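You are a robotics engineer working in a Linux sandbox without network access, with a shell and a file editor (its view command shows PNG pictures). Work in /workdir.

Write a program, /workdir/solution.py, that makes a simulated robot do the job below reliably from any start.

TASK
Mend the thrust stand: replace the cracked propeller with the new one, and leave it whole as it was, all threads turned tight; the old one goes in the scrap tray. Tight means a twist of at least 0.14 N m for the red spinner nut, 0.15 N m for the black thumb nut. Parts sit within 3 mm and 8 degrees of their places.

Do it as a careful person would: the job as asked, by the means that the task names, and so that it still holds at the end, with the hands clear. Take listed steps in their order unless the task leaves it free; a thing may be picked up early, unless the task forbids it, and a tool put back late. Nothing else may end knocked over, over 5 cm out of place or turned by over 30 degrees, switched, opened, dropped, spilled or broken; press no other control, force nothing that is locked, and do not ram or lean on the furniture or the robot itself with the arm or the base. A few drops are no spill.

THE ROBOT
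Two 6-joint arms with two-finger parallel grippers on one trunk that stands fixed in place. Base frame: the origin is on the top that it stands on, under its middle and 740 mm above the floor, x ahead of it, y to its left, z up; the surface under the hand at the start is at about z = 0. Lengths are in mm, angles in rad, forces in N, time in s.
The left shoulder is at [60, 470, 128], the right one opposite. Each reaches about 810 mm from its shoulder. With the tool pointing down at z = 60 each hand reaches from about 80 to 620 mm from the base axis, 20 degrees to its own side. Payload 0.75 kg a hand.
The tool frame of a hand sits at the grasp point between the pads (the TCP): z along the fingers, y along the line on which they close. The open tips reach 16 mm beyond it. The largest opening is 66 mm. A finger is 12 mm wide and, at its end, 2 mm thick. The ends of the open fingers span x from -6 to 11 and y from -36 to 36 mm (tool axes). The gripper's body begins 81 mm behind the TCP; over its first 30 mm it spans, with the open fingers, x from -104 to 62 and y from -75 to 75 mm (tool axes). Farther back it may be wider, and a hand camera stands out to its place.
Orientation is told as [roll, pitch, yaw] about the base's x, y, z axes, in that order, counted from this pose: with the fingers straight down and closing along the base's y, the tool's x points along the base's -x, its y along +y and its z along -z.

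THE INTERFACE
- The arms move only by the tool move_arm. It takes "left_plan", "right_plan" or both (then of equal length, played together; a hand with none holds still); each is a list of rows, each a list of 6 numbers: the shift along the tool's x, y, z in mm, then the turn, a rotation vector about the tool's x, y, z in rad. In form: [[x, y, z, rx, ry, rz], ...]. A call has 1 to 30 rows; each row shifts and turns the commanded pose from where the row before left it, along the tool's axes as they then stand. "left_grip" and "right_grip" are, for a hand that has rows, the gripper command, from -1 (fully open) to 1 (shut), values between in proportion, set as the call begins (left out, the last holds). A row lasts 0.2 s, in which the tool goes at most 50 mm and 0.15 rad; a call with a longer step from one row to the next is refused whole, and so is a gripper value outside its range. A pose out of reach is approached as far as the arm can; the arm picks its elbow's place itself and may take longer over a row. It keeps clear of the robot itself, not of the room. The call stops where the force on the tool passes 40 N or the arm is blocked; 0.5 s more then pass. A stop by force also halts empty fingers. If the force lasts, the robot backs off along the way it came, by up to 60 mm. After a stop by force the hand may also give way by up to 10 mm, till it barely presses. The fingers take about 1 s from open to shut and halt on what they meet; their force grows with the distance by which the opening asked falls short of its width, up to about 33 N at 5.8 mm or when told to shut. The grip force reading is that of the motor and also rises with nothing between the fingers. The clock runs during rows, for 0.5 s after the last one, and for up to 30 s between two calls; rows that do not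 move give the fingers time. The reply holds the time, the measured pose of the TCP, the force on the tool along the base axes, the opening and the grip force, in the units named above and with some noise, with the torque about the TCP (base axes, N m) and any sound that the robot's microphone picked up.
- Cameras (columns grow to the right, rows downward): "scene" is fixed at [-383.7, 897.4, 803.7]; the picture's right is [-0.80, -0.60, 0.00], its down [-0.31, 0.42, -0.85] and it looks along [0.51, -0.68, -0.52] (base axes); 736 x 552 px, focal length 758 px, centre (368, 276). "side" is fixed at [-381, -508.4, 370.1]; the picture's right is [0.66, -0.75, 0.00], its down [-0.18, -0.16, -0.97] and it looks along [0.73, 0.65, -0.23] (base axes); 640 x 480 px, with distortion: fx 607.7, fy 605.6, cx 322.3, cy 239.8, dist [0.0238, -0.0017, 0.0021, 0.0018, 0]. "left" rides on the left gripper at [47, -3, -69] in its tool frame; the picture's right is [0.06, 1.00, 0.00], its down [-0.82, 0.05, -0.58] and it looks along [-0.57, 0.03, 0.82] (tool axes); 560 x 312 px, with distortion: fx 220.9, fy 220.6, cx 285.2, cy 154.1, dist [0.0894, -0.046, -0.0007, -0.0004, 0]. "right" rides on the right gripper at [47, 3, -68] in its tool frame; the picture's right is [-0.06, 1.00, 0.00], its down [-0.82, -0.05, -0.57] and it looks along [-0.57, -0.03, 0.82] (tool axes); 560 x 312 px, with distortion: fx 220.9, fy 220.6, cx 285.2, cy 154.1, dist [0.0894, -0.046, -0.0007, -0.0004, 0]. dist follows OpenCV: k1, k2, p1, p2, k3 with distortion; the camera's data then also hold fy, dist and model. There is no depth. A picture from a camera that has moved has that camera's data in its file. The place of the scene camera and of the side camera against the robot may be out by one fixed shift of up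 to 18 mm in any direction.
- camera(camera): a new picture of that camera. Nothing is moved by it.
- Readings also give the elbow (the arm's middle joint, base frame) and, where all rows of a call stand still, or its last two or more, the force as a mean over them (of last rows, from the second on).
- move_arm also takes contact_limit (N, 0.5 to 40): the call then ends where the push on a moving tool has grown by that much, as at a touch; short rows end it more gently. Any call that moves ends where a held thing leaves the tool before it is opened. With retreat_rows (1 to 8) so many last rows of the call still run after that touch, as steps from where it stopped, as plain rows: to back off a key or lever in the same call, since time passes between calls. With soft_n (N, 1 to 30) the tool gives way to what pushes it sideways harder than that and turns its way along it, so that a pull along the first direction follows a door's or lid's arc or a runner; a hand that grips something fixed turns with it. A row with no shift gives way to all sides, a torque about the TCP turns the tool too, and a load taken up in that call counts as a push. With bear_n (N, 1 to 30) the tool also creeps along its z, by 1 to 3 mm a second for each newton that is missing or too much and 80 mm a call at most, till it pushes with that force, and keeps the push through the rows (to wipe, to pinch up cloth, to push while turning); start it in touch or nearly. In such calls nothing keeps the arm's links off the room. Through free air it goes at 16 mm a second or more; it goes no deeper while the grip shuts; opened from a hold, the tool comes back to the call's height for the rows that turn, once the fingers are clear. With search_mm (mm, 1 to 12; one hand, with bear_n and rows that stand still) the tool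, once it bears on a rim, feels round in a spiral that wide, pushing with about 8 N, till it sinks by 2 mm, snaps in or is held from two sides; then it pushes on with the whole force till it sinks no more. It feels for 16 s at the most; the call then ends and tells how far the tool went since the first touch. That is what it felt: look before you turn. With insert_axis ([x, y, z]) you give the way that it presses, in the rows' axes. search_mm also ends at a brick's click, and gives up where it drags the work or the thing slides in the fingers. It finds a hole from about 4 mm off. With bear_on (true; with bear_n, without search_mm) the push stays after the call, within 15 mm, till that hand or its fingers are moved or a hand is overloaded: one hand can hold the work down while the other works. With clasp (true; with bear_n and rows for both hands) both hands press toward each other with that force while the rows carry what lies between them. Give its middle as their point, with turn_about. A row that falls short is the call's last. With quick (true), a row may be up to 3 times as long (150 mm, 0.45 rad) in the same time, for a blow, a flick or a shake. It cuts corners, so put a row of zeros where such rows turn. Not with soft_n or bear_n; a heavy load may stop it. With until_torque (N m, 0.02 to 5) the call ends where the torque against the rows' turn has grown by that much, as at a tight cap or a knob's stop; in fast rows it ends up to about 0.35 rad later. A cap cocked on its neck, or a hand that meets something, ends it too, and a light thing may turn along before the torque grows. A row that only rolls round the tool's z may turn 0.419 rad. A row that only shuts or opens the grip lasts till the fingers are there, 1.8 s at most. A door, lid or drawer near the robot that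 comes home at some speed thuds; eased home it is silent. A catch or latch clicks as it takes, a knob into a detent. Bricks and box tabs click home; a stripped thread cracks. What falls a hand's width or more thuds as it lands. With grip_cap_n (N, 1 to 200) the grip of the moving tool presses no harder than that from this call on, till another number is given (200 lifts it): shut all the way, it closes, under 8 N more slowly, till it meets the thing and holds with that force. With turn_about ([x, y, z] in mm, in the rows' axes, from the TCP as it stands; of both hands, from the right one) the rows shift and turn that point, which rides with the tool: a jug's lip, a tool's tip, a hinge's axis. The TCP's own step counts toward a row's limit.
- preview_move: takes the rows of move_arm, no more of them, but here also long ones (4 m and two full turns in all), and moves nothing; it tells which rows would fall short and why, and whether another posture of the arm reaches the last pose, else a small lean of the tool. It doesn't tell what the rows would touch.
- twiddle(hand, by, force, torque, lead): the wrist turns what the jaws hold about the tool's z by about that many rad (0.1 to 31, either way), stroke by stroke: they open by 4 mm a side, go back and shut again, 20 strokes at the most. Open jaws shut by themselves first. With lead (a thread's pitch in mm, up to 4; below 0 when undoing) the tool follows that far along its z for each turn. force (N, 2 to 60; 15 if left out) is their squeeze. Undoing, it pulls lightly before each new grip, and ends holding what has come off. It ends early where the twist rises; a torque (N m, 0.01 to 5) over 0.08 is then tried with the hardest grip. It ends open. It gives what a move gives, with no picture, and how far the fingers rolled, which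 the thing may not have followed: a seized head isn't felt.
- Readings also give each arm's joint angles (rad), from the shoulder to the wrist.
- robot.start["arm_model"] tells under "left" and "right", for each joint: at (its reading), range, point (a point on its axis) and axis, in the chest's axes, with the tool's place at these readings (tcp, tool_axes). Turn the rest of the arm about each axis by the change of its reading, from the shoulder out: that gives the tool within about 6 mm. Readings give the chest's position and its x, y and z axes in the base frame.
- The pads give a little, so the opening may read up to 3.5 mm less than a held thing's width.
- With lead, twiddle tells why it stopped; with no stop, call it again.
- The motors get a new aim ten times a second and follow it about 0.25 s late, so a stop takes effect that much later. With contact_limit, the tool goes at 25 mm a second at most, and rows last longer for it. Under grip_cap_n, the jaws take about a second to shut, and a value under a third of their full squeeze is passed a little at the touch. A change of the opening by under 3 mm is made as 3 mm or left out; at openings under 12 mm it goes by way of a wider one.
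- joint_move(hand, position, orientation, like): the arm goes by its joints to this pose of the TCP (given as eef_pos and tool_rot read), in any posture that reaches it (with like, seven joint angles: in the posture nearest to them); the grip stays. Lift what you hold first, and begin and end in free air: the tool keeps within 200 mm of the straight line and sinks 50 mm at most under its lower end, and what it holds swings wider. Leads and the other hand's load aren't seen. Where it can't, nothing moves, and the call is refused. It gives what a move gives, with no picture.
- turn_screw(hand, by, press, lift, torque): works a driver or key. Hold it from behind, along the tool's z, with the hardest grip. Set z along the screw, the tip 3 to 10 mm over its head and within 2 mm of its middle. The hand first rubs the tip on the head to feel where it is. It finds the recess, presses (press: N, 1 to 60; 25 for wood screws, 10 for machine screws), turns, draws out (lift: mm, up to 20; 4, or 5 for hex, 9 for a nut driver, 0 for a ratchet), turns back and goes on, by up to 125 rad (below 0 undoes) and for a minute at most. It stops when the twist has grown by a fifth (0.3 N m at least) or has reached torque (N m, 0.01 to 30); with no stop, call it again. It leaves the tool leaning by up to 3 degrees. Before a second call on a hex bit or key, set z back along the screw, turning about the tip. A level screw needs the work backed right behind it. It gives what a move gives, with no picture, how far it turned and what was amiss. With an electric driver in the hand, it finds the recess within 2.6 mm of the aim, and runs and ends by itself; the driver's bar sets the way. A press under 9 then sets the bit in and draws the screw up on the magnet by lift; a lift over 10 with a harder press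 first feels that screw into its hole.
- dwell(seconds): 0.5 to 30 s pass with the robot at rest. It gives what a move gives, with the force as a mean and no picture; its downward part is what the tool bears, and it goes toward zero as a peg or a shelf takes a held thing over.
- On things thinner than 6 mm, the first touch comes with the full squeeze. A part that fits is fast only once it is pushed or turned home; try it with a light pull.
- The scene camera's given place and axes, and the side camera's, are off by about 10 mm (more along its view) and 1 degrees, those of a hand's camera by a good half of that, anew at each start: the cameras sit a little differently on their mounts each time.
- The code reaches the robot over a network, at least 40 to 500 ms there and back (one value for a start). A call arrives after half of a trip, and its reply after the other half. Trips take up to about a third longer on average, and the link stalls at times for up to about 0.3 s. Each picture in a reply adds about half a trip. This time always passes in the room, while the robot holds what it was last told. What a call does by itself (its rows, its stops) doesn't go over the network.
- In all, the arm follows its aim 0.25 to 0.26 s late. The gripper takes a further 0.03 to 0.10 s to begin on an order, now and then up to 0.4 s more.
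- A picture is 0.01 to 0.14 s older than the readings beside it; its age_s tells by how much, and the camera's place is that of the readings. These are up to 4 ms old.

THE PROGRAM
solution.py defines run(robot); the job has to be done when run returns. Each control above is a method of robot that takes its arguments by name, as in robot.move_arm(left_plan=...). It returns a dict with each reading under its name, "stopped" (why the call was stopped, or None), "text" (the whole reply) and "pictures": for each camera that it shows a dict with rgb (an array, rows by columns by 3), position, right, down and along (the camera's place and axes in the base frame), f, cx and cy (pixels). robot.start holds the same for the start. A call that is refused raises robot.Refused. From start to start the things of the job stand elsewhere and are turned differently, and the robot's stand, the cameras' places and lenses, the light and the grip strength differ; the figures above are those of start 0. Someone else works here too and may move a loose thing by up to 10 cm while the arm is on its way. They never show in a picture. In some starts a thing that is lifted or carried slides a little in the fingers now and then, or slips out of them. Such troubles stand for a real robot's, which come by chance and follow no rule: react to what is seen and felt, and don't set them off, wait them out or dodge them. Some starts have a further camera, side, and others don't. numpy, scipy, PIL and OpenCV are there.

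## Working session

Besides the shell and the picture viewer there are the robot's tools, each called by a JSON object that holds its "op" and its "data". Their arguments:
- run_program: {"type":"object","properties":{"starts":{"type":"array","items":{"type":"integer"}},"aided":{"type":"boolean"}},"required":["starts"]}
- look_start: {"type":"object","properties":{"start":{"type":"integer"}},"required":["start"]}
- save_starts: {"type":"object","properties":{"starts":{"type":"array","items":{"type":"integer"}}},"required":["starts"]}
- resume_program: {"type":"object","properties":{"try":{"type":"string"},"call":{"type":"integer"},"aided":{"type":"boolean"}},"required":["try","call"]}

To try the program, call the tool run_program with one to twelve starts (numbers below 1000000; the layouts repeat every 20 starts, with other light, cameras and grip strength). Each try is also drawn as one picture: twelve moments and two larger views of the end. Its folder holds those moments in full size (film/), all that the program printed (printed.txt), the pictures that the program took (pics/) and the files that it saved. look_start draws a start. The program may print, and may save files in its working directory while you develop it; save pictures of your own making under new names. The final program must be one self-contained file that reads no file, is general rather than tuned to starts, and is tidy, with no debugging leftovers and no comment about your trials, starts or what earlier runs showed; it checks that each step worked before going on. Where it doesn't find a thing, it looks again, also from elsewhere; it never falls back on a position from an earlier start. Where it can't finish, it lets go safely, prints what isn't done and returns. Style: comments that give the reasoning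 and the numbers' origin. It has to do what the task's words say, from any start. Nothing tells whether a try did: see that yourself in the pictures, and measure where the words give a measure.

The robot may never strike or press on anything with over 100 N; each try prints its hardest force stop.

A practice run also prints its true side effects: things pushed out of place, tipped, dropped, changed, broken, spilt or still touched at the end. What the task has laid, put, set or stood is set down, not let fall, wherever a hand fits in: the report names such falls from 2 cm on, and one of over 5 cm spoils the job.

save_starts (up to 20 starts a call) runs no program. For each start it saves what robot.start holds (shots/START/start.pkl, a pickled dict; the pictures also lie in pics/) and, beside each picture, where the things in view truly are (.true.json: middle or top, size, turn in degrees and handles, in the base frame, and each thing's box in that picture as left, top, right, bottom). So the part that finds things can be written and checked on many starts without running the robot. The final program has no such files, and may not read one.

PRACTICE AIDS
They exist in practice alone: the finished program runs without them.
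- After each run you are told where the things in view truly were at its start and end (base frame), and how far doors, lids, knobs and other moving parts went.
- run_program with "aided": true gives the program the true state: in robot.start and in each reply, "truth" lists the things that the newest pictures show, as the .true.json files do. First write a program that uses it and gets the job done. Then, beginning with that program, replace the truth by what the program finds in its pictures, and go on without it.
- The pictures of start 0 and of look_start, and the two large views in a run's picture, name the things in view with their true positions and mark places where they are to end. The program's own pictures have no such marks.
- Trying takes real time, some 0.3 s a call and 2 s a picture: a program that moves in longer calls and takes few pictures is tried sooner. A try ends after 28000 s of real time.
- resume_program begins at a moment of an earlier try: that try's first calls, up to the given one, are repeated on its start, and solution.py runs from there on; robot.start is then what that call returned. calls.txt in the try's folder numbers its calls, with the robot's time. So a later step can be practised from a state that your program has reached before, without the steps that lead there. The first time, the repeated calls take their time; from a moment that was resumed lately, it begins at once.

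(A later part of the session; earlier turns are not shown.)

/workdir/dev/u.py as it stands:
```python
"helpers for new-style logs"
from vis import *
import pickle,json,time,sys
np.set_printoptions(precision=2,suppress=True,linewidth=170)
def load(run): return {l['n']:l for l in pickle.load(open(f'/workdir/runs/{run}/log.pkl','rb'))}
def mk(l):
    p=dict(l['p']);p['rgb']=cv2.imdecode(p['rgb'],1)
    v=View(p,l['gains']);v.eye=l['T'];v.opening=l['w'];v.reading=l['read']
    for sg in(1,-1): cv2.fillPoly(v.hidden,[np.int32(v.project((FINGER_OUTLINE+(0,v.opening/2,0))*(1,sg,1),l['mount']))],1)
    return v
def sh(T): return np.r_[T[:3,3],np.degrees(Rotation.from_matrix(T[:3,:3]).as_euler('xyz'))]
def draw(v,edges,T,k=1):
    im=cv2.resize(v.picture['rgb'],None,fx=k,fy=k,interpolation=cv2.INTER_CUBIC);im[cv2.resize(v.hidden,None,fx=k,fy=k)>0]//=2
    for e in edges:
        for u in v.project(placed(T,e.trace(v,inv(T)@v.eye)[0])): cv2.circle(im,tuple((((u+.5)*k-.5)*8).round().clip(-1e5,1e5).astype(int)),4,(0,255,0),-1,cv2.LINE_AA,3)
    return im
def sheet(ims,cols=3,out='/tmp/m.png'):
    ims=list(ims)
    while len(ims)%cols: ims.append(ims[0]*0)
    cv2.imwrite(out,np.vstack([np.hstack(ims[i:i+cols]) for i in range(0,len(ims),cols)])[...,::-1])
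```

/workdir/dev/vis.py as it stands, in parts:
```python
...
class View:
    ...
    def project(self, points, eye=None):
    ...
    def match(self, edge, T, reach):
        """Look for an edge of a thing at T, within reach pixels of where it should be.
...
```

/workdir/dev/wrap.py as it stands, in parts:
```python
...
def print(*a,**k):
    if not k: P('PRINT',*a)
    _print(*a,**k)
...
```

```bash
cd /workdir/runs; dmesg 2>/dev/null | tail -5; grep -nE "measure|found|PRINT|####|spot|!!" 021_start27/dbg.txt | cut -c1-200 | head -90
```

```text
28:[41 57]    measure [ 268.3 -358.9   19.3   -0.1   -0.     3.3] hits 43 share 0.17 False
29:[41 57]    measure [ 268.9 -370.3   18.9    0.    -0.1    4. ] hits 118 share 0.48 True
30:[41 57]    measure [ 271.9 -404.7   17.8    0.    -0.     4.4] hits 28 share 0.12 False
31:[41 57]    measure [ 276.1 -370.1    0.8    0.1   -0.     5.7] hits 81 share 0.31 False
32:[41 57]    measure [ 276.8 -386.     0.6    0.    -0.     4.2] hits 20 share 0.08 False
33:[41 57]    measure [ 277.3 -357.5    0.2    0.    -0.     5.1] hits 38 share 0.14 False
34:[41 57] found new propeller [ 268.9 -370.3   18.9    0.     0.     4. ] TRUE [265.0, -375.0] foot 18.0 yaw -86.0 tilt 0
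35:[41 57] spot guard [ 115. -235.]
36:[41 57] spot spinner nut [165. -10.]
37:[41 57] spot washer [  -5. -145.]
38:[41 57] spot right thumb nut [160.  50.]
39:[41 57] spot left thumb nut [155. 110.]
40:[41 57] ######## step 0 right thumb nut
88:[99 172] spot right thumb nut [160.  50.]
104:[118 198]    measure [159.4  52.5  -2.3  -0.    0.    0. ] hits 117 share 0.93 True
105:[118 198]    measure [167.7  51.9  -0.3  -0.   -0.    0. ] hits 16 share 0.13 False
106:[118 198]    measure [267.7 -14.    0.9  -0.    0.    0. ] hits 23 share 0.17 False
107:[118 198] found right thumb nut [159.4  52.5  -2.3   0.    0.    0. ] TRUE [163.0, 47.0] foot 0.0 yaw -113.0 tilt 0
108:[118 198] ######## step 1 left thumb nut
161:[179 320] spot left thumb nut [120. 100.]
176:[196 344]    measure [120.8  99.   -1.9   0.    0.    0.3] hits 117 share 0.93 True
177:[196 344]    measure [163.3  55.6  -1.3   0.    0.    0.3] hits 118 share 0.94 True
178:[196 344]    measure [164.2  55.3  -2.6   0.   -0.    0.3] hits 120 share 0.96 True
179:[196 344] found left thumb nut [120.8  99.   -1.9   0.    0.    0.3] TRUE [121.0, 91.0] foot 0.0 yaw -1.0 tilt 0
180:[196 344] ######## step 2 guard
199:[210 367] spot guard [ 115. -235.]
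214:[227 390]    measure [ 112.9 -235.5   -0.3   -0.1    0.4    0.7] hits 469 share 0.58 True
215:[227 390]    measure [ 169.1 -229.8   -0.3   -0.     0.    31.4] hits 37 share 0.04 False
216:[227 390]    measure [  90.3 -233.5    0.9    0.1   -0.   -10.7] hits 66 share 0.10 False
217:[227 390] found guard [ 112.9 -235.5   -0.3    0.     0.     0.7] TRUE [119.0, -241.0] foot -1.0 yaw -90.0 tilt 0
218:[227 390] ######## step 3 spinner nut
267:[284 503] spot spinner nut [165. -10.]
281:[301 549]    measure [164.3 -10.2  -3.2   0.   -0.   -0.2] hits 83 share 0.79 True
282:[301 549]    measure [301.   89.5   2.6  -0.    0.   -0.2] hits 30 share 0.26 False
283:[301 549]    measure [ 274.5 -110.9   -1.1    0.    -0.    -0.2] hits 22 share 0.19 False
284:[301 549] found spinner nut [164.3 -10.2  -3.2   0.    0.   -0.2] TRUE [168.0, -17.0] foot 0.0 yaw -114.0 tilt 0
285:[301 549] ######## step 4 washer
302:[313 566] spot washer [  -5. -145.]
317:[330 588]    measure [ -10.3 -145.5    1.    -0.    -0.    -0. ] hits 90 share 0.96 True
318:[330 588]    measure [-14.7 -40.1   0.   -0.   -0.   -0. ] hits 10 share 0.11 False
319:[330 588]    measure [-42.1  -4.3   0.    0.    0.   -0. ] hits 0 share 0.00 False
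320:[330 588] found washer [ -10.3 -145.5    1.     0.     0.    -0. ] TRUE [-1.0, -150.0] foot 0.0 yaw -89.0 tilt 0
321:[330 588] ######## step 5 cracked propeller
345:[350 652]    measure [334.  187.8  -1.1  -0.    0.    0.8] hits 45 share 0.33 False
346:[350 652]    measure [345.5 187.9  -1.2  -0.    0.    0.8] hits 79 share 0.60 True
347:[350 652]    measure [305.9 187.3  -1.    0.    0.    0.9] hits 34 share 0.21 False
348:[350 652] found scrap tray [345.5 187.9  -1.2   0.    0.    0.8] TRUE [350.0, 184.0] foot 0.0 yaw -90.0 tilt 0
350:[352 657]    measure [340.3 183.8   1.1  -0.2   0.    0.3] hits 63 share 0.75 True
352:[354 659]    measure [342.4 183.    0.2  -0.3   0.    0.6] hits 47 share 0.81 True
365:[368 680]    measure [341.3 193.5   3.5  -0.    0.    0.8] hits 92 share 0.43 True
366:[368 680]    measure [342.5 186.6   2.3   0.    0.    0.7] hits 123 share 0.57 True
367:[368 680]    measure [342.2 210.6   3.4   0.   -0.    2.3] hits 52 share 0.25 False
368:[368 680]    measure [343.6 193.5   0.5  -0.    0.    0.8] hits 91 share 0.42 True
369:[368 680]    measure [344.8 186.8  -1.    0.   -0.    0.7] hits 130 share 0.60 True
370:[368 680]    measure [344.1 210.9   0.5   0.   -0.    2.4] hits 53 share 0.26 False
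371:[368 680] found cracked propeller [341.3 193.5   3.5   0.    0.    0.8] TRUE [346.0, 180.0] foot 4.0 yaw -90.0 tilt 0
372:[368 680] ######## step 6 new propeller
377:[372 687]    measure [ 268.  -358.5   19.2   -0.1   -0.     3.9] hits 45 share 0.17 False
378:[372 687]    measure [ 268.5 -370.1   19.2    0.    -0.1    4.1] hits 129 share 0.52 True
379:[372 687]    measure [ 268.1 -349.4   18.2   -0.    -0.     4.1] hits 21 share 0.08 False
380:[372 687]    measure [ 275.1 -366.3    0.3   -0.    -0.     5.7] hits 50 share 0.19 False
381:[372 687]    measure [ 275.6 -357.8    0.4   -0.    -0.     4.9] hits 40 share 0.15 False
382:[372 687]    measure [ 275.2 -381.4    0.3    0.    -0.     3.8] hits 23 share 0.09 False
383:[372 687] found new propeller [ 268.5 -370.1   19.2    0.     0.     4.1] TRUE [265.0, -375.0] foot 18.0 yaw -86.0 tilt 0
386:[375 694]    measure [ 269.7 -371.8   18.9   -0.1   -0.1    3.9] hits 124 share 0.54 True
388:[377 696]    measure [ 269.7 -372.2   18.9   -0.1   -0.     3.9] hits 110 share 0.48 True
418:[402 730] ######## step 7 washer
422:[406 738]    measure [ -10.7 -146.     1.     0.    -0.    -0. ] hits 89 share 0.94 True
423:[406 738]    measure [-26.3 -37.7  -0.   -0.    0.   -0. ] hits 10 share 0.10 False
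424:[406 738]    measure [-42.3  -5.5   0.    0.    0.   -0. ] hits 0 share 0.00 False
425:[406 738] found washer [ -10.7 -146.     1.     0.     0.    -0. ] TRUE [-1.0, -150.0] foot 0.0 yaw -89.0 tilt 0
428:[409 741]    measure [  -8.1 -144.9   -0.     0.     0.    -0. ] hits 87 share 0.93 True
430:[411 743]    measure [  -7.2 -144.4   -0.7    0.     0.    -0. ] hits 83 share 0.89 True
459:[434 774] ######## step 8 spinner nut
463:[438 779]    measure [164.2 -10.5  -3.6  -0.   -0.   -0.2] hits 84 share 0.80 True
464:[438 779]    measure [ 287.6 -104.3    1.    -0.     0.    -0.2] hits 14 share 0.12 False
465:[438 779]    measure [300.9  89.2   2.4   0.    0.   -0.2] hits 30 share 0.26 False
466:[438 779] found spinner nut [164.2 -10.5  -3.6   0.    0.   -0.2] TRUE [168.0, -17.0] foot 0.0 yaw -114.0 tilt 0
469:[441 783]    measure [165.5 -10.5  -2.7  -0.    0.   -0.2] hits 66 share 0.60 False
470:[441 783] PRINT spinner nut: it is no longer where it was seen
474:[445 788]    measure [164.1 -10.6  -3.2  -0.   -0.   -0.2] hits 84 share 0.80 True
475:[445 788]    measure [ 284.2 -112.3    0.4    0.    -0.    -0.2] hits 20 share 0.17 False
476:[445 788]    measure [302.   88.9   2.   -0.    0.   -0.2] hits 31 share 0.27 False
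477:[445 788] found spinner nut [164.1 -10.6  -3.2   0.    0.   -0.2] TRUE [168.0, -17.0] foot 0.0 yaw -114.0 tilt 0
480:[448 792]    measure [165.2 -10.5  -2.7  -0.    0.   -0.2] hits 62 share 0.56 False
481:[448 792] PRINT spinner nut: it is no longer where it was seen
485:[452 798]    measure [164.2 -10.5  -3.4  -0.   -0.   -0.2] hits 85 share 0.81 True
486:[452 798]    measure [ 283.2 -114.2    0.6    0.    -0.    -0.2] hits 22 share 0.19 False
487:[452 798]    measure [302.1  89.7   1.5   0.    0.   -0.2] hits 30 share 0.26 False
488:[452 798] found spinner nut [164.2 -10.5  -3.4   0.    0.   -0.2] TRUE [168.0, -17.0] foot 0.0 yaw -114.0 tilt 0
```

```bash
cd /workdir/runs; for s in 28 39; do echo == $s; awk '/step 5/{p=1} p' 021_start$s/dbg.txt | grep -E "measure|found|PRINT|####|spot|!!" | cut -c1-200 | head -24; done
```

```text
== 28
[325 527] ######## step 5 cracked propeller
[344 557]    measure [219.4 259.5  -0.   -0.    0.   19. ] hits 6 share 0.07 False
[344 557]    measure [242.4 258.9   0.4   0.    0.   36.5] hits 64 share 0.71 True
[344 557]    measure [261.9 272.3   0.    0.   -0.   19.5] hits 4 share 0.03 False
[344 557] found scrap tray [242.4 258.9   0.4   0.    0.   36.5] TRUE [238.0, 256.0] foot 0.0 yaw -54.0 tilt 0
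[346 590]    measure [241.1 256.   -1.3   0.1   0.1  36.2] hits 50 share 0.73 True
[348 592]    measure [240.8 254.7  -1.1   0.    0.   35.7] hits 32 share 0.80 False
[351 596]    measure [235.2 254.7   0.6  -0.   -0.   -1.9] hits 6 share 0.07 False
[351 596]    measure [236.  268.1   0.5   0.   -0.   36.4] hits 46 share 0.52 True
[351 596]    measure [218.3 246.9   0.3  -0.   -0.   16.3] hits 5 share 0.07 False
[351 596] found scrap tray [236.  268.1   0.5   0.    0.   36.4] TRUE [238.0, 256.0] foot 0.0 yaw -54.0 tilt 0
[353 600]    measure [234.  266.7  -1.2   0.1  -0.   36.1] hits 41 share 0.60 True
[355 602]    measure [232.7 265.7  -1.2   0.1   0.   35.7] hits 30 share 0.72 False
[358 606]    measure [249.5 250.3   0.6   0.   -0.   36.4] hits 47 share 0.51 True
[358 606]    measure [228.7 249.3   0.3  -0.    0.   -1.5] hits 3 share 0.04 False
[358 606]    measure [211.  247.6   0.1  -0.   -0.   14.8] hits 6 share 0.06 False
[358 606] found scrap tray [249.5 250.3   0.6   0.    0.   36.4] TRUE [238.0, 256.0] foot 0.0 yaw -54.0 tilt 0
[360 610]    measure [246.9 248.4  -1.3   0.1  -0.   35.9] hits 34 share 0.49 False
[362 613]    measure [257.3 271.2   0.2   0.   -0.   21.9] hits 5 share 0.05 False
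[362 613]    measure [237.3 266.1   0.3  -0.   -0.   36.3] hits 46 share 0.53 True
[362 613]    measure [224.5 257.2   0.3  -0.   -0.   14.8] hits 4 share 0.05 False
[362 613] found scrap tray [237.3 266.1   0.3   0.    0.   36.3] TRUE [238.0, 256.0] foot 0.0 yaw -54.0 tilt 0
[364 616]    measure [235.2 264.6  -1.3   0.1  -0.   36.1] hits 43 share 0.61 True
[366 618]    measure [234.3 263.9  -1.1   0.    0.   35.7] hits 30 share 0.73 False
== 39
[328 601] ######## step 5 cracked propeller
[346 663]    measure [376.6 243.4   0.5  -0.    0.  -79.6] hits 75 share 0.70 True
[346 663]    measure [335.  235.8   0.6  -0.   -0.  -79.7] hits 76 share 0.84 True
[346 663]    measure [291.9 227.9   0.6   0.    0.  -79.7] hits 70 share 0.75 True
[346 663] found scrap tray [376.6 243.4   0.5   0.    0.  -79.6] TRUE [339.0, 234.0] foot 0.0 yaw 10.0 tilt 0
[348 666]    measure [375.9 246.7  -3.7   0.1   0.  101.6] hits 25 share 0.31 False
[350 668]    measure [ 347.5  239.9    0.6    0.     0.  -169.3] hits 2 share 0.01 False
[350 668]    measure [ 358.8  179.3    0.1   -0.     0.  -169.5] hits 31 share 0.17 False
[350 668]    measure [ 356.5  239.4    0.1   -0.     0.  -169.2] hits 1 share 0.01 False
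[352 670]    measure [349.3 238.3   0.7  -0.   -0.  -79.6] hits 70 share 0.77 True
[352 670]    measure [302.8 229.8   0.8  -0.    0.  -79.7] hits 67 share 0.74 True
[352 670]    measure [361.6 240.6   0.7  -0.    0.  -79.6] hits 70 share 0.76 True
[352 670] found scrap tray [349.3 238.3   0.7   0.    0.  -79.6] TRUE [339.0, 234.0] foot 0.0 yaw 10.0 tilt 0
[354 674]    measure [348.8 241.    0.4   0.    0.  101.3] hits 22 share 0.27 False
[356 677]    measure [360.2 240.4   0.3  -0.1  -0.  -79.5] hits 77 share 0.83 True
[356 677]    measure [ 336.8  297.    -0.3    0.     0.  -169.5] hits 29 share 0.16 False
[356 677]    measure [ 352.3  299.8   -0.5   -0.    -0.  -169.5] hits 27 share 0.15 False
[356 677] found scrap tray [360.2 240.4   0.3   0.    0.  -79.5] TRUE [339.0, 234.0] foot 0.0 yaw 10.0 tilt 0
[358 680]    measure [359.7 242.7   0.3   0.    0.  101.2] hits 19 share 0.23 False
[360 682]    measure [ 350.1  299.1   -0.7   -0.     0.  -169.5] hits 27 share 0.16 False
[360 682]    measure [ 368.2  240.4    0.     0.     0.  -169.5] hits 0 share 0.00 False
[360 682]    measure [ 355.4  240.2   -0.2    0.    -0.  -163.5] hits 0 share 0.00 False
[362 684]    measure [381.8 244.7   0.3  -0.    0.  -79.4] hits 75 share 0.64 True
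[362 684]    measure [328.7 234.7   0.2  -0.   -0.  -79.4] hits 77 share 0.85 True
```

```bash
cd /workdir/dev; export OMP_NUM_THREADS=1 OPENBLAS_NUM_THREADS=1; cat > t1.py <<'E'
from u import *
ims=[]
for run,ns in(('021_start28',(344,346,348)),('021_start39',(346,348,350)),('021_start27',(350,352,354)),('021_start27',(438,441,368))):
    L=load(run)
    for n in ns: ims.append(draw(mk(L[n]),[],np.eye(4)))
sheet(ims)
E
python t1.py
```

```text
(no output)
```

View /tmp/m.png

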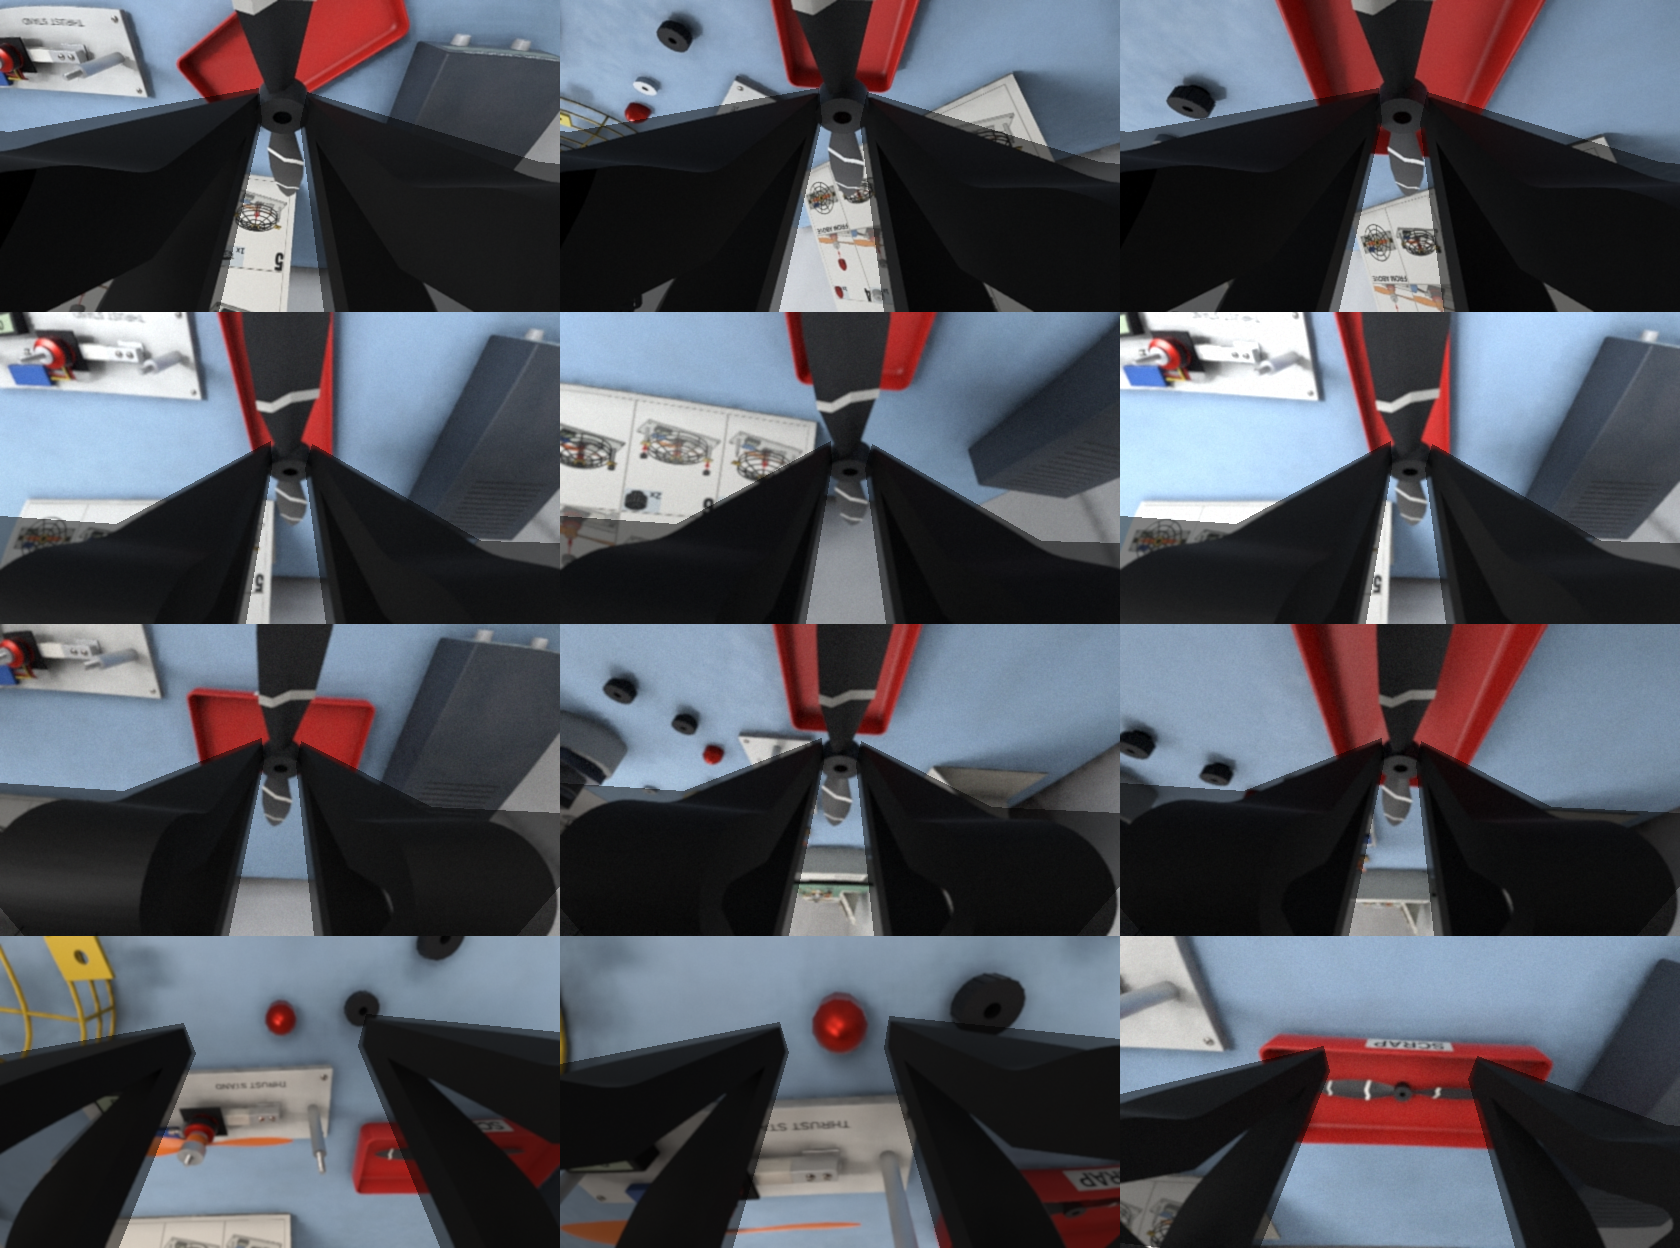

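```bash
cd /workdir/runs; for s in 22 23 26 27 29 30 31; do echo == $s; grep -E "ENTER|PRINT|!!" 021_start$s/dbg.txt | cut -c1-130; done
```

```text
== 22
[390 646] ENTER new propeller False [  1.3   0.8  77.7   0.3   0.4 -90. ]
[397 654] ENTER new propeller True [ -0.4   0.3  69.   -0.2  -0.1 -90.1]
[431 694] ENTER washer True [-0.3  0.3 70.4  0.1  0.1  0.4]
[462 728] ENTER spinner nut True [-0.7 -0.2 76.2 -0.1  0.2 -0.1]
[550 865] ENTER guard True [ 0.6 -0.5 43.4 -0.2 -0.  -0.1]
[581 904] ENTER left thumb nut True [ -0.7 111.7  81.5   0.1  -0.1  -0.1]
[669 1035] ENTER right thumb nut True [  -0.1 -112.5   79.5   -0.1    0.1    0.1]
[734 1142] PRINT The propeller is replaced and all three nuts are tight.
== 23
[387 659] ENTER new propeller True [ -0.6  -1.1  65.4  -0.1  -0.3 -90. ]
[422 702] ENTER washer True [-0.4 -0.5 68.4 -0.   0.1  0. ]
[453 737] ENTER spinner nut True [-0.4  0.2 76.8  0.2  0.2 -0.1]
[541 878] ENTER guard True [   0.9   -1.    44.3    0.1    0.1 -180. ]
[571 913] ENTER left thumb nut True [ -0.6 111.7  81.   -0.    0.1   0. ]
[654 1045] ENTER right thumb nut True [  -0.6 -112.2   80.3   -0.1    0.2    0. ]
[715 1149] PRINT The propeller is replaced and all three nuts are tight.
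== 26
[398 652] ENTER new propeller True [ -0.1   0.5  69.    0.1  -0.2 -90.1]
[433 693] ENTER washer True [-0.5 -0.5 68.3 -0.1  0.1  0.3]
[464 726] ENTER spinner nut True [ 0.3 -0.3 76.5 -0.1  0.1  0. ]
[557 864] ENTER guard True [-0.6  0.7 43.8  0.   0.2  0. ]
[588 900] ENTER left thumb nut True [  0.6 112.1  79.6   0.1   0.   -0.1]
[678 1033] ENTER right thumb nut True [  -0.3 -111.7   81.4    0.2   -0.1   -0.1]
[741 1135] PRINT The propeller is replaced and all three nuts are tight.
== 27
[394 719] ENTER new propeller True [ -0.3   0.1  68.8  -0.    0.1 -90.1]
[428 766] ENTER washer True [-0.4  0.5 68.1  0.2  0.1  0. ]
[441 783] PRINT spinner nut: it is no longer where it was seen
[448 792] PRINT spinner nut: it is no longer where it was seen
[455 802] PRINT spinner nut: it is no longer where it was seen
[462 811] PRINT spinner nut: it is no longer where it was seen
[469 820] PRINT spinner nut: it is no longer where it was seen
[469 820] PRINT Stopped: the spinner nut failed 5 times
[469 820] PRINT Not done: put the spinner nut on; put the guard on; put the left thumb nut on; put the right thumb nut on
== 29
[397 695] ENTER new propeller True [  0.4  -0.3  68.8  -0.1  -0.1 -90. ]
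[432 740] ENTER washer True [ 0.2  0.5 69.6  0.  -0.1  0. ]
[463 778] ENTER spinner nut True [-0.  -0.  76.6  0.2 -0.1 -0. ]
[553 926] ENTER guard True [-0.  -0.  44.8  0.1  0.1 -0.1]
[585 968] ENTER left thumb nut True [ -0.3 112.   79.7   0.1  -0.   -0.1]
[667 1101] ENTER right thumb nut True [  -0.1 -112.2   80.3   -0.1    0.     0. ]
[729 1210] PRINT The propeller is replaced and all three nuts are tight.
== 30
[387 740] ENTER new propeller True [ -0.2   0.2  68.   -0.1  -0.1 -89.9]
[421 789] ENTER washer True [-0.1  0.4 69.1 -0.   0.1  0. ]
[452 830] ENTER spinner nut True [ 0.  -0.1 76.3  0.1  0.1 -0.1]
[537 982] ENTER guard True [ 0.1  0.2 44.3  0.  -0.  -0.1]
[568 1027] ENTER left thumb nut True [ -0.9 111.4  81.1   0.1   0.3   0. ]
[651 1174] ENTER right thumb nut True [   0.  -112.5   80.3    0.1    0.1   -0.1]
[717 1295] PRINT The propeller is replaced and all three nuts are tight.
== 31
[396 777] ENTER new propeller True [ -0.3   0.1  69.7  -0.   -0.  -90. ]
[430 828] ENTER washer True [ 0.  -0.3 69.  -0.1  0.  -0. ]
[463 875] ENTER spinner nut True [-0.1 -0.2 76.5  0.1 -0.1 -0. ]
[553 1044] ENTER guard True [ 0.3  1.  45.2  0.2 -0.1  0. ]
[584 1092] ENTER left thumb nut True [ -0.1 111.6  80.4   0.3   0.2  -0. ]
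[669 1246] ENTER right thumb nut True [   0.2 -112.6   79.9   -0.    -0.2   -0. ]
[734 1371] PRINT The propeller is replaced and all three nuts are tight.
```

```bash
cd /workdir/runs; for s in 22 23 26 29 30 31; do echo == $s; awk '/== screw_on/{p=1;printf "\n%s %s:",$5,$6} /####/{p=0} p&&/ turn /{printf " %s/%s",$4,$6} p&&/comes_up/{printf " up=%s",$4}' 021_start$s/dbg.txt | sed 's/ 2.0\/0.0[0-9]//g; s/ 1.9\/0.0[0-9]//g' | cut -c1-330; echo; done
```

```text
== 22

spinner nut: 1.8/0.08 up=False 0.4/0.05 0.4/0.02 0.4/0.05 0.4/0.07 0.4/0.02 0.4/0.05 0.4/0.09 0.4/0.08 0.4/0.05 0.3/0.05 0.4/0.26 0.1/0.32
left thumb: 4.0/0.03 up=False 2.0/-0.00 0.4/0.02 0.4/0.07 0.4/0.03 0.4/0.06 0.4/0.07 0.4/0.11 0.4/0.06 0.4/0.06 0.4/0.05 0.4/0.06 0.4/0.17 0.4/0.33 0.1/0.16 0.1/0.17 0.1/0.43
right thumb: up=False 1.9/0.10 2.0/0.10 0.4/0.05 0.4/0.08 0.4/0.03 0.4/0.06 0.4/0.09 0.4/0.09 0.4/0.06 0.4/0.04 0.4/0.06 0.3/0.11 0.4/0.08 0.4/0.23 0.4/0.17 0.4/0.51 0.1/0.53

== 23

spinner nut: 4.0/0.05 up=False 0.4/0.05 0.4/0.04 0.4/0.07 0.4/0.06 0.4/0.03 0.4/0.06 0.4/0.02 0.4/0.02 0.4/0.01 0.4/0.21 0.4/0.21 0.4/0.47 0.1/0.34
left thumb: 3.9/0.02 up=False 1.9/0.11 2.0/0.10 0.4/0.01 0.4/0.00 0.4/0.03 0.4/0.04 0.4/0.09 0.4/0.08 0.4/0.05 0.4/0.05 0.4/0.08 0.4/0.06 0.4/0.12 0.4/0.26 0.1/0.37
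right thumb: up=False 0.4/0.02 0.4/0.02 0.4/0.07 0.4/0.03 0.4/0.07 0.4/0.08 0.4/0.07 0.4/0.06 0.4/0.06 0.3/0.08 0.4/0.06 0.4/0.16 0.4/0.24 0.1/0.17 0.1/0.36

== 26

spinner nut: up=False 2.0/0.10 0.4/0.10 0.4/0.10 0.4/0.07 0.4/0.04 0.4/0.05 0.4/0.06 0.4/0.03 0.4/0.03 0.4/0.07 0.3/0.05 0.4/0.27 0.1/0.30
left thumb: 4.1/0.02 up=False 2.0/-0.01 0.4/0.05 0.4/0.06 0.4/0.06 0.4/0.02 0.4/0.05 0.4/0.04 0.4/0.04 0.4/0.08 0.4/0.04 0.4/0.07 0.4/0.17 0.4/0.13 0.4/0.44 0.1/0.49
right thumb: 2.1/0.06 up=False 0.4/0.08 0.4/0.09 0.4/0.08 0.4/0.08 0.4/0.05 0.4/0.07 0.4/0.10 0.4/0.07 0.4/0.03 0.3/0.08 0.4/0.17 0.4/0.31 0.1/0.23 0.1/0.04 0.1/0.42

== 29

spinner nut: up=False 0.4/0.05 0.4/0.08 0.4/-0.01 0.4/0.07 0.4/0.06 0.4/0.02 0.4/0.08 0.4/0.07 0.4/0.01 0.3/0.08 0.4/0.28 0.1/0.19 0.1/0.10 0.1/0.29
left thumb: 4.0/0.04 up=False 2.0/0.12 2.0/0.10 0.4/0.06 0.4/0.06 0.4/0.10 0.4/0.09 0.4/0.07 0.4/0.06 0.4/0.04 0.4/0.08 0.4/0.07 0.4/0.10 0.4/0.14 0.4/0.34 0.1/0.12 0.1/0.25
right thumb: up=False 0.4/0.07 0.4/0.05 0.4/0.07 0.4/0.08 0.4/0.05 0.4/0.10 0.4/0.00 0.4/0.09 0.4/0.05 0.3/0.01 0.4/0.12 0.4/0.30 0.1/0.29

== 30

spinner nut: up=False 0.4/0.04 0.4/0.08 0.4/0.04 0.4/0.07 0.4/0.04 0.4/0.05 0.4/0.03 0.4/0.06 0.4/0.05 0.3/0.12 0.4/0.27 0.1/0.24
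left thumb: 4.0/0.03 up=False 2.0/-0.01 0.4/0.02 0.4/0.09 0.4/0.07 0.4/0.06 0.4/0.05 0.4/0.07 0.4/0.07 0.4/0.05 0.4/0.04 0.4/0.05 0.4/0.14 0.4/0.25 0.1/0.16 0.1/0.26
right thumb: up=False 2.0/0.10 0.4/0.08 0.4/0.03 0.4/0.06 0.4/0.06 0.4/0.07 0.4/0.04 0.4/0.08 0.4/0.07 0.4/0.06 0.3/0.09 0.4/0.07 0.4/0.28 0.1/0.20 0.1/0.15 0.1/0.30

== 31

spinner nut: 1.8/0.06 up=False 0.4/0.07 0.4/0.05 0.4/0.03 0.4/0.05 0.4/0.05 0.4/0.03 0.4/0.06 0.4/0.07 0.4/0.07 0.3/0.10 0.4/0.22 0.4/0.11 0.4/0.45 0.1/0.02 0.1/0.33
left thumb: 4.0/0.06 up=False 0.4/0.09 0.4/0.12 0.4/0.03 0.4/0.09 0.4/0.07 0.4/0.07 0.4/0.07 0.4/0.06 0.4/0.09 0.4/0.06 0.4/0.18 0.4/0.31 0.1/0.21 0.1/0.12 0.1/0.37
right thumb: up=False 2.0/0.12 2.0/0.10 0.4/0.07 0.4/0.08 0.4/0.04 0.4/0.03 0.4/0.06 0.4/0.07 0.4/0.07 0.4/0.07 0.4/0.07 0.3/0.06 0.4/0.08 0.4/0.25 0.1/0.33
```

```bash
cd /workdir/dev; export OMP_NUM_THREADS=1 OPENBLAS_NUM_THREADS=1; cat > t1.py <<'E'
from u import *
L=load('021_start23')
for t in L[max(L)]['truth']: print(t)
E
python t1.py | cut -c1-330; cd ../runs; ls 021_start23; awk '/step 6/{p=1} /step 8/{p=0} p' 021_start23/dbg.txt | cut -c1-210 | sed -n '12,50p'
```

```text
{'name': 'new propeller', 'centre': [265.0, 51.0, 55.0], 'size': [178.0, 18.0, 10.0], 'yaw': -95.0, 'tilt': 0, 'foot_top_z': [50.0, 60.0]}
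{'name': 'propeller washer', 'centre': [265.0, 49.0, 65.0], 'size': [22.0, 22.0, 9.0], 'yaw': -90.0, 'tilt': 0, 'foot_top_z': [60.0, 69.0]}
{'name': 'yellow wire guard', 'centre': [266.0, 50.0, 77.0], 'size': [250.0, 199.0, 84.0], 'yaw': -90.0, 'tilt': 0, 'foot_top_z': [35.0, 119.0]}
{'name': 'red spinner nut', 'centre': [265.0, 50.0, 82.0], 'size': [26.0, 26.0, 25.0], 'yaw': -2.0, 'tilt': 0, 'foot_top_z': [70.0, 95.0]}
{'name': 'black thumb nut', 'centre': [265.0, 162.0, 83.0], 'size': [24.0, 24.0, 18.0], 'yaw': -33.0, 'tilt': 0, 'foot_top_z': [74.0, 92.0]}
{'name': 'black thumb nut', 'centre': [266.0, -61.0, 109.0], 'size': [24.0, 24.0, 18.0], 'yaw': -113.0, 'tilt': 0, 'foot_top_z': [100.0, 118.0]}
{'name': 'cracked propeller', 'centre': [165.0, 274.0, 9.0], 'size': [178.0, 18.0, 10.0], 'yaw': -141.0, 'tilt': 0, 'foot_top_z': [4.0, 14.0]}
{'name': 'scrap', 'top': [171.0, 278.0, 4.0], 'size': [224.0, 104.0], 'yaw': 39.0}
{'name': 'scrap tray', 'centre': [171.0, 278.0, 14.0], 'size': [230.0, 110.0, 28.0], 'yaw': 39.0, 'tilt': 0, 'foot_top_z': [0.0, 28.0]}
{'name': 'thrust stand leaflet', 'centre': [587.0, 156.0, 133.0], 'size': [420.0, 193.0, 265.0], 'yaw': -96.0, 'tilt': 0, 'foot_top_z': [0.0, 265.0]}
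{'name': 'bench power supply', 'centre': [350.0, -470.0, 45.0], 'size': [139.0, 268.0, 90.0], 'yaw': -90.0, 'tilt': 0, 'foot_top_z': [0.0, 90.0]}
calls.txt
dbg.txt
film
film.png
go.pkl
kin.pkl
log.pkl
pics
printed.txt
solution.py
states.pkl
[363 627] found new propeller [ 264.5 -225.4   19.4    0.     0.     4.7] TRUE [265.0, -225.0] foot 18.0 yaw -86.0 tilt 0
[364 632]       go r [ 264.5 -225.4   96.9    0.     0.    94.7] e [ 0.1  0.8 -0.9] [0.1 0.2 0.1] F [-1.3, -0.4, 0.1] w 33.0 
[365 634]       go r [ 264.5 -225.4   68.9    0.     0.    94.7] e [0.3 1.3 0.9] [-0.1 -0.2 -0.2] F [0.0, 0.2, 2.1] w 33.0 
[366 634]    measure [ 265.7 -225.8   19.5   -0.2   -0.     4.6] hits 133 share 0.55 True
[367 635]       go r [ 265.7 -225.8   51.     0.     0.    94.6] e [-0.8  0.6 -0.7] [-0.1  0.3 -0.2] F [1.0, 0.1, 0.6] w 33.0 
[368 635]    measure [ 265.3 -226.4   19.7   -0.2    0.     4.8] hits 120 share 0.49 True
[369 637]       go r [ 265.3 -226.4   43.2    0.     0.    94.8] e [ 0.4 -0.3 -0.2] [-0.   0.2  0.2] F [-0.2, -0.1, 2.4] w 33.0 
[370 638]       go r [ 265.3 -226.4   37.2    0.     0.    94.8] e [ 0.5 -0.9 -0.6] [-0.2 -0.2 -0.3] F [0.0, 0.5, 1.3] w 33.0 
[371 639]       go r [ 265.3 -226.4   37.2    0.     0.    94.8] e [-1.4  0.1 -0.5] [-0.1  0.3  0.2] F [1.1, 0.1, -0.9] w 33.0 
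[372 640]       go r [ 265.3 -226.4   37.2    0.     0.    94.8] e [ 0.6 -0.2 -0.4] [-0.1 -0.2 -0.2] F [0.3, 0.9, -1.2] w 33.0 
[373 642]    closed new propeller 16.9 33.1 [ 0.8  0.  17.1  0.1  0.1 89.7] TRUE [266.0, -225.0] foot 18.0 yaw -87.0 tilt 0
[374 643]       go r [ 265.2 -225.6   43.5   -0.1   -0.1   94.5] e [-0.8 -0.9 -1.1] [ 0.1 -0.1  0. ] F [-0.1, 0.0, -2.5] w 16.9 TRUE [265.0, -226.0] foot 23.0 yaw -87.0 tilt 0
[375 644]       go r [ 265.2 -225.6   50.1   -0.1   -0.1   94.5] e [-0.7 -0.5  0.8] [-0.2  0.2  0.3] F [-0.9, -0.4, -1.3] w 16.9 TRUE [265.0, -225.0] foot 32.0 yaw -86.0 tilt 0
[376 645]       go r [ 265.2 -225.6   56.8   -0.1   -0.1   94.5] e [-0.6 -0.1  0.2] [-0.3  0.2  0.2] F [-0.3, -0.3, -1.9] w 16.9 TRUE [265.0, -225.0] foot 38.0 yaw -86.0 tilt 0
[377 645]    hold new propeller [ 0.6  0.1 17.1  0.7  0.3 90.4] hits 109 share 0.53 world [   0.1 -277.3   40.1   -0.8    0.3    3.9] TRUE [265.0, -225.0] foot 38.0 yaw -86.0 tilt 0
[377 645] == put_on new propeller
[378 647]       go r [ 264.6 -225.7  121.5    0.     0.2   94.7] e [-0.3 -1.  -1.5] [ 0.  -0.1 -0.5] F [-0.6, -0.9, -1.8] w 16.9 TRUE [264.0, -226.0] foot 101.0 yaw -86.0 tilt 0
[379 652]       go r [264.5  50.4 116.1  -0.3  -0.7   0.7] e [ 2.9  1.5 -5. ] [-0.8 -0.2 -0.1] F [3.1, 8.0, 1.5] w 16.9 TRUE [269.0, 51.0] foot 92.0 yaw -180.0 tilt 1
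[380 652]    fix right [-0.02 -0.43  0.3 ] [0.12 0.04 0.28]
[380 652]    standfit hits 292 share 0.71
[381 653]       go r [264.5  50.4 108.1  -0.3  -0.7   0.7] e [ 1.  -0.4 -1.9] [-0.1 -0.   0.2] F [3.2, 8.4, 0.9] w 16.9 TRUE [267.0, 50.0] foot 87.0 yaw -180.0 tilt 1
[382 653]    fix right [0.13 0.06 0.14] [ 0.02  0.   -0.  ]
[382 653]    standfit hits 285 share 0.71
[382 653]    hold new propeller [ 0.6 -0.  17.1  0.7  0.2 90.4] hits 120 share 0.58 world [  1.   -0.5  89.3   0.   -0.2 -89.8] TRUE [267.0, 50.0] foot 87.0 yaw -180.0 tilt 1
[383 654]       go r [264.5  50.4 103.1  -0.2  -0.7   0.6] e [0.2 0.4 1.2] [-0.  -0.1  0.2] F [2.3, 6.7, 0.7] w 16.9 TRUE [266.0, 50.0] foot 85.0 yaw -180.0 tilt 1
[384 656]       go r [264.5  50.4  99.1  -0.2  -0.7   0.6] e [-0.8  0.2 -0.5] [-0.1  0.3  0. ] F [2.1, 6.7, 1.0] w 16.9 TRUE [265.0, 50.0] foot 80.0 yaw 180.0 tilt 0
[385 657]       go r [264.5  50.4  95.6  -0.2  -0.7   0.6] e [ 0.1  0.3 -0.8] [ 0.1 -0.1 -0.3] F [3.0, 5.7, 0.9] w 16.9 TRUE [266.0, 50.0] foot 76.0 yaw 180.0 tilt 1
[386 658]       go r [264.5  50.4  91.1  -0.2  -0.7   0.6] e [-0.5 -0.8  1. ] [ 0.  -0.1 -0.1] F [2.4, 5.4, 1.1] w 16.9 TRUE [265.0, 49.0] foot 73.0 yaw 180.0 tilt 1
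[387 659]       go r [264.5  50.4  86.1  -0.2  -0.7   0.6] e [-0.5 -1.  -3.6] [-0.3  0.1 -0. ] F [-0.7, -3.8, -1.7] w 16.9 TRUE [265.0, 49.0] foot 63.0 yaw 175.0 tilt 1
[387 659] ENTER new propeller True [ -0.6  -1.1  65.4  -0.1  -0.3 -90. ]
[388 660]       go r [264.5  50.4  79.1  -0.2  -0.7   0.6] e [-0.3  0.   0. ] [-0.2  0.1 -0. ] F [0.5, 1.0, 1.3] w 16.9 TRUE [265.0, 50.0] foot 60.0 yaw 175.0 tilt 1
[390 663]       go r [264.   50.7  73.1  -0.2  -0.7  90.6] e [ 0.6 -0.7 -2.6] [-0.5  0.1 -0.2] F [2.8, 6.2, -0.9] w 16.9 TRUE [265.0, 51.0] foot 52.0 yaw -95.0 tilt 0
[391 664]       go r [264.   50.7  68.1  -0.2  -0.7  90.6] e [ 0.6 -1.   0.3] [ 0.  -0.1 -0.2] F [3.6, 4.4, 1.0] w 16.9 TRUE [265.0, 51.0] foot 49.0 yaw -95.0 tilt 1
[392 665]       go r [264.   50.7  64.1  -0.2  -0.7  90.6] e [ 0.6 -1.   4.3] [ 0.  -0.1 -0.2] F [0.0, -1.0, 8.9] w 16.9 TRUE [265.0, 51.0] foot 49.0 yaw -95.0 tilt 0
[393 665]    standfit hits 86 share 0.66
[393 665]    hold new propeller [ 1.2  0.  17.1  1.   0.5 95.1] hits 89 share 0.43 world [ 1.1 -1.7 51.8 -0.1  0.2 -4.9] TRUE [265.0, 51.0] foot 49.0 yaw -95.0 tilt 0
[395 668]       go r [263.9  48.6 101.9  -0.2  -0.4  90.5] e [ 0.2 -2.  -2.8] [-0.5 -0.   0.3] F [-0.8, -2.6, -1.4] w 32.8 
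[395 668] ######## step 7 washer
[395 668] == pick_up washer
```

```bash
cd /workdir/runs; for s in 22 23 26 27 28 29 30 31 39; do echo == $s; grep -E "found" 021_start$s/dbg.txt | sed -E 's/^\[[0-9 ]+\] found //; s/\[[^]]*\] TRUE//; s/ foot.*//' | sort -s -k1,2 | awk '{k=$1" "$2; if(k!=p) printf "| %s",k; p=k; v=$(NF-1)$NF; if(v!=q) printf " %s",v; q=v}' | sed 's/\.0//g'; echo; done
```

```text
== 22
| cracked propeller [178,257]| guard [69, [69,-220]| left thumb [161,77]| new propeller [265,-325]| right thumb [198,-294]| scrap tray [173,258]| spinner nut [136,-69]| washer [170, [170,-9]
== 23
| cracked propeller [165,274]| guard [395, [395,248]| left thumb [107,116]| new propeller [265,-225]| right thumb [160,-100]| scrap tray [171,278]| spinner nut [160,64]| washer [165, [165,125]
== 26
| cracked propeller [342,200]| guard [66, [66,-212]| left thumb [159,101]| new propeller [265,-375]| right thumb [158,47]| scrap tray [346,206]| spinner nut [142,-16]| washer [192, [192,-301]
== 27
| cracked propeller [346,180]| guard [119, [119,-241]| left thumb [121,91]| new propeller [265,-375]| right thumb [163,47]| scrap tray [350,184]| spinner nut [168,-17]| washer [-1, [-1,-150]
== 28
| [415 699] befound| guard [60, [60,-217]| left thumb [159,100]| new propeller [265,-325]| right thumb [190,-295]| scrap tray [238,256]| spinner nut [135,-76]| washer [141, [141,-9]
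== 29
| cracked propeller [322,222]| guard [76, [76,-216]| left thumb [157,101]| new propeller [265,-325]| right thumb [194,-306]| scrap tray [321,232]| spinner nut [142,-75]| washer [153, [153,7]
== 30
| cracked propeller [179,238]| guard [65, [65,-217]| left thumb [148,81]| new propeller [265,-325]| right thumb [193,-295]| scrap tray [175,241]| spinner nut [158,-66]| washer [164, [164,-6]
== 31
| cracked propeller [167,236]| guard [69, [69,-220]| left thumb [144,49]| new propeller [265,-325]| right thumb [194,-299]| scrap tray [168,239]| spinner nut [136,-74]| washer [171, [171,-19]
== 39
| cracked propeller [149,200]| guard [74, [74,-221]| left thumb [194,140]| new propeller [315,-275]| right thumb [215,-149]| scrap tray [339,234]| spinner nut [194,-21]| washer [217, [217,-80]
```

```bash
cd /workdir/runs; for s in 20 22 23 25 26 27 28 29 30 31 37 39; do grep -E " hold " 021_start$s/dbg.txt | python3 -c "
import sys,re
for l in sys.stdin:
    m=re.match(r'\[(\d+) \d+\]\s+hold (.*?) \[(.*?)\] hits (\d+) share (\S+)',l)
    v=[float(x) for x in m[3].split()];n=m[2]
    z={'thumb':22,'spin':19,'wash':18,'guard':84,'new':17.5}
    z0=[z[k] for k in z if k in n]
    if 'crack' in n:
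        print($s,m[1],n,v,m[5]);continue
    if abs(v[0])>2.2 or abs(v[1])>1 or abs(v[2]-z0[0])>2.5 or abs(v[3])>2.5 or abs(v[4])>2.5 or float(m[5])<.42: print($s,m[1],n,v,m[5])
"; done
```

```text
22 353 cracked propeller [5.8, -0.8, 18.1, -25.3, -1.7, -93.7] 0.37
22 540 guard [1.4, 2.2, 84.2, -1.8, 0.5, 0.1] 0.60
22 545 guard [1.4, 2.2, 84.3, -1.8, 0.5, 0.0] 0.60
22 554 guard [1.5, 2.1, 84.2, -1.7, 0.5, 0.0] 0.58
23 347 cracked propeller [5.5, -0.3, 20.5, -24.1, 1.4, -86.8] 0.31
23 426 washer [0.1, -0.1, 17.9, -0.2, 0.1, 0.0] 0.37
26 185 left thumb nut [2.8, 0.1, 21.7, -0.2, 0.4, 0.0] 0.86
26 360 cracked propeller [4.2, 0.0, 19.5, -23.9, 0.3, -90.2] 0.26
26 547 guard [-0.1, -1.4, 82.6, 1.0, -0.4, -0.1] 0.61
26 552 guard [-0.1, -1.3, 82.6, 1.0, -0.4, -0.1] 0.62
26 561 guard [-0.1, -1.2, 82.6, 0.8, -0.4, -0.0] 0.60
27 356 cracked propeller [3.5, 0.0, 19.1, -24.2, -0.3, -89.6] 0.29
27 400 new propeller [-0.8, -0.1, 16.7, 0.2, 0.6, 90.4] 0.33
27 423 washer [-0.6, -0.1, 19.3, -0.2, 0.6, -0.0] 0.35
27 432 washer [-0.6, -0.1, 19.3, -0.2, 0.6, -0.0] 0.26
28 285 spinner nut [2.3, -0.1, 18.7, -0.1, 0.4, 0.0] 0.84
28 388 cracked propeller [7.4, -0.1, 19.6, -23.8, -3.7, -97.7] 0.47
29 358 cracked propeller [5.0, -0.1, 21.6, -23.9, -2.7, -94.8] 0.31
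29 403 new propeller [1.4, -0.2, 17.2, 0.4, -0.2, 89.6] 0.41
29 436 washer [-0.2, 0.3, 17.8, 0.3, 0.0, -0.0] 0.34
30 287 spinner nut [1.1, -0.1, 22.6, 0.0, 0.3, 0.0] 0.93
30 315 washer [-3.2, 0.3, 17.6, 0.1, 0.2, 0.0] 0.74
30 350 cracked propeller [4.0, -0.1, 19.5, -23.3, -3.8, -98.2] 0.38
30 425 washer [-0.2, 0.3, 18.0, 0.1, -0.7, 0.0] 0.36
31 358 cracked propeller [5.8, 0.0, 21.1, -24.0, 0.1, -89.0] 0.35
31 434 washer [-0.1, -0.0, 18.1, 0.3, 0.2, 0.0] 0.38
39 287 spinner nut [2.7, -0.1, 18.3, -0.1, 0.7, 0.0] 0.94
39 372 cracked propeller [4.7, -0.1, 20.2, -24.2, -6.1, -98.4] 0.53
```

```bash
cd /workdir/dev; export OMP_NUM_THREADS=1 OPENBLAS_NUM_THREADS=1; cat > t1.py <<'E'
from u import *
ims=[]
for run in('021_start23','021_start27','021_start29','021_start30'):
    L=load(run)
    ns=[n for n in L if L[n]['load']=='washer'][-4:]
    print(run,ns)
    for n in ns:
        l=L[n];v=mk(l)
        T=v.eye@inv(l['mount'])@l['hold']
        c=v.project(T[:3,3]+[0,0,9]).astype(int)
        im=draw(v,[],T,3);ims.append(im[max(3*c[1]-140,0):,3*c[0]-170:3*c[0]+170][:280])
sheet(ims,4)
E
python t1.py
```

```text
021_start23 [412, 415, 417, 426]
021_start27 [418, 421, 423, 432]
021_start29 [422, 425, 427, 436]
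021_start30 [411, 414, 416, 425]
```

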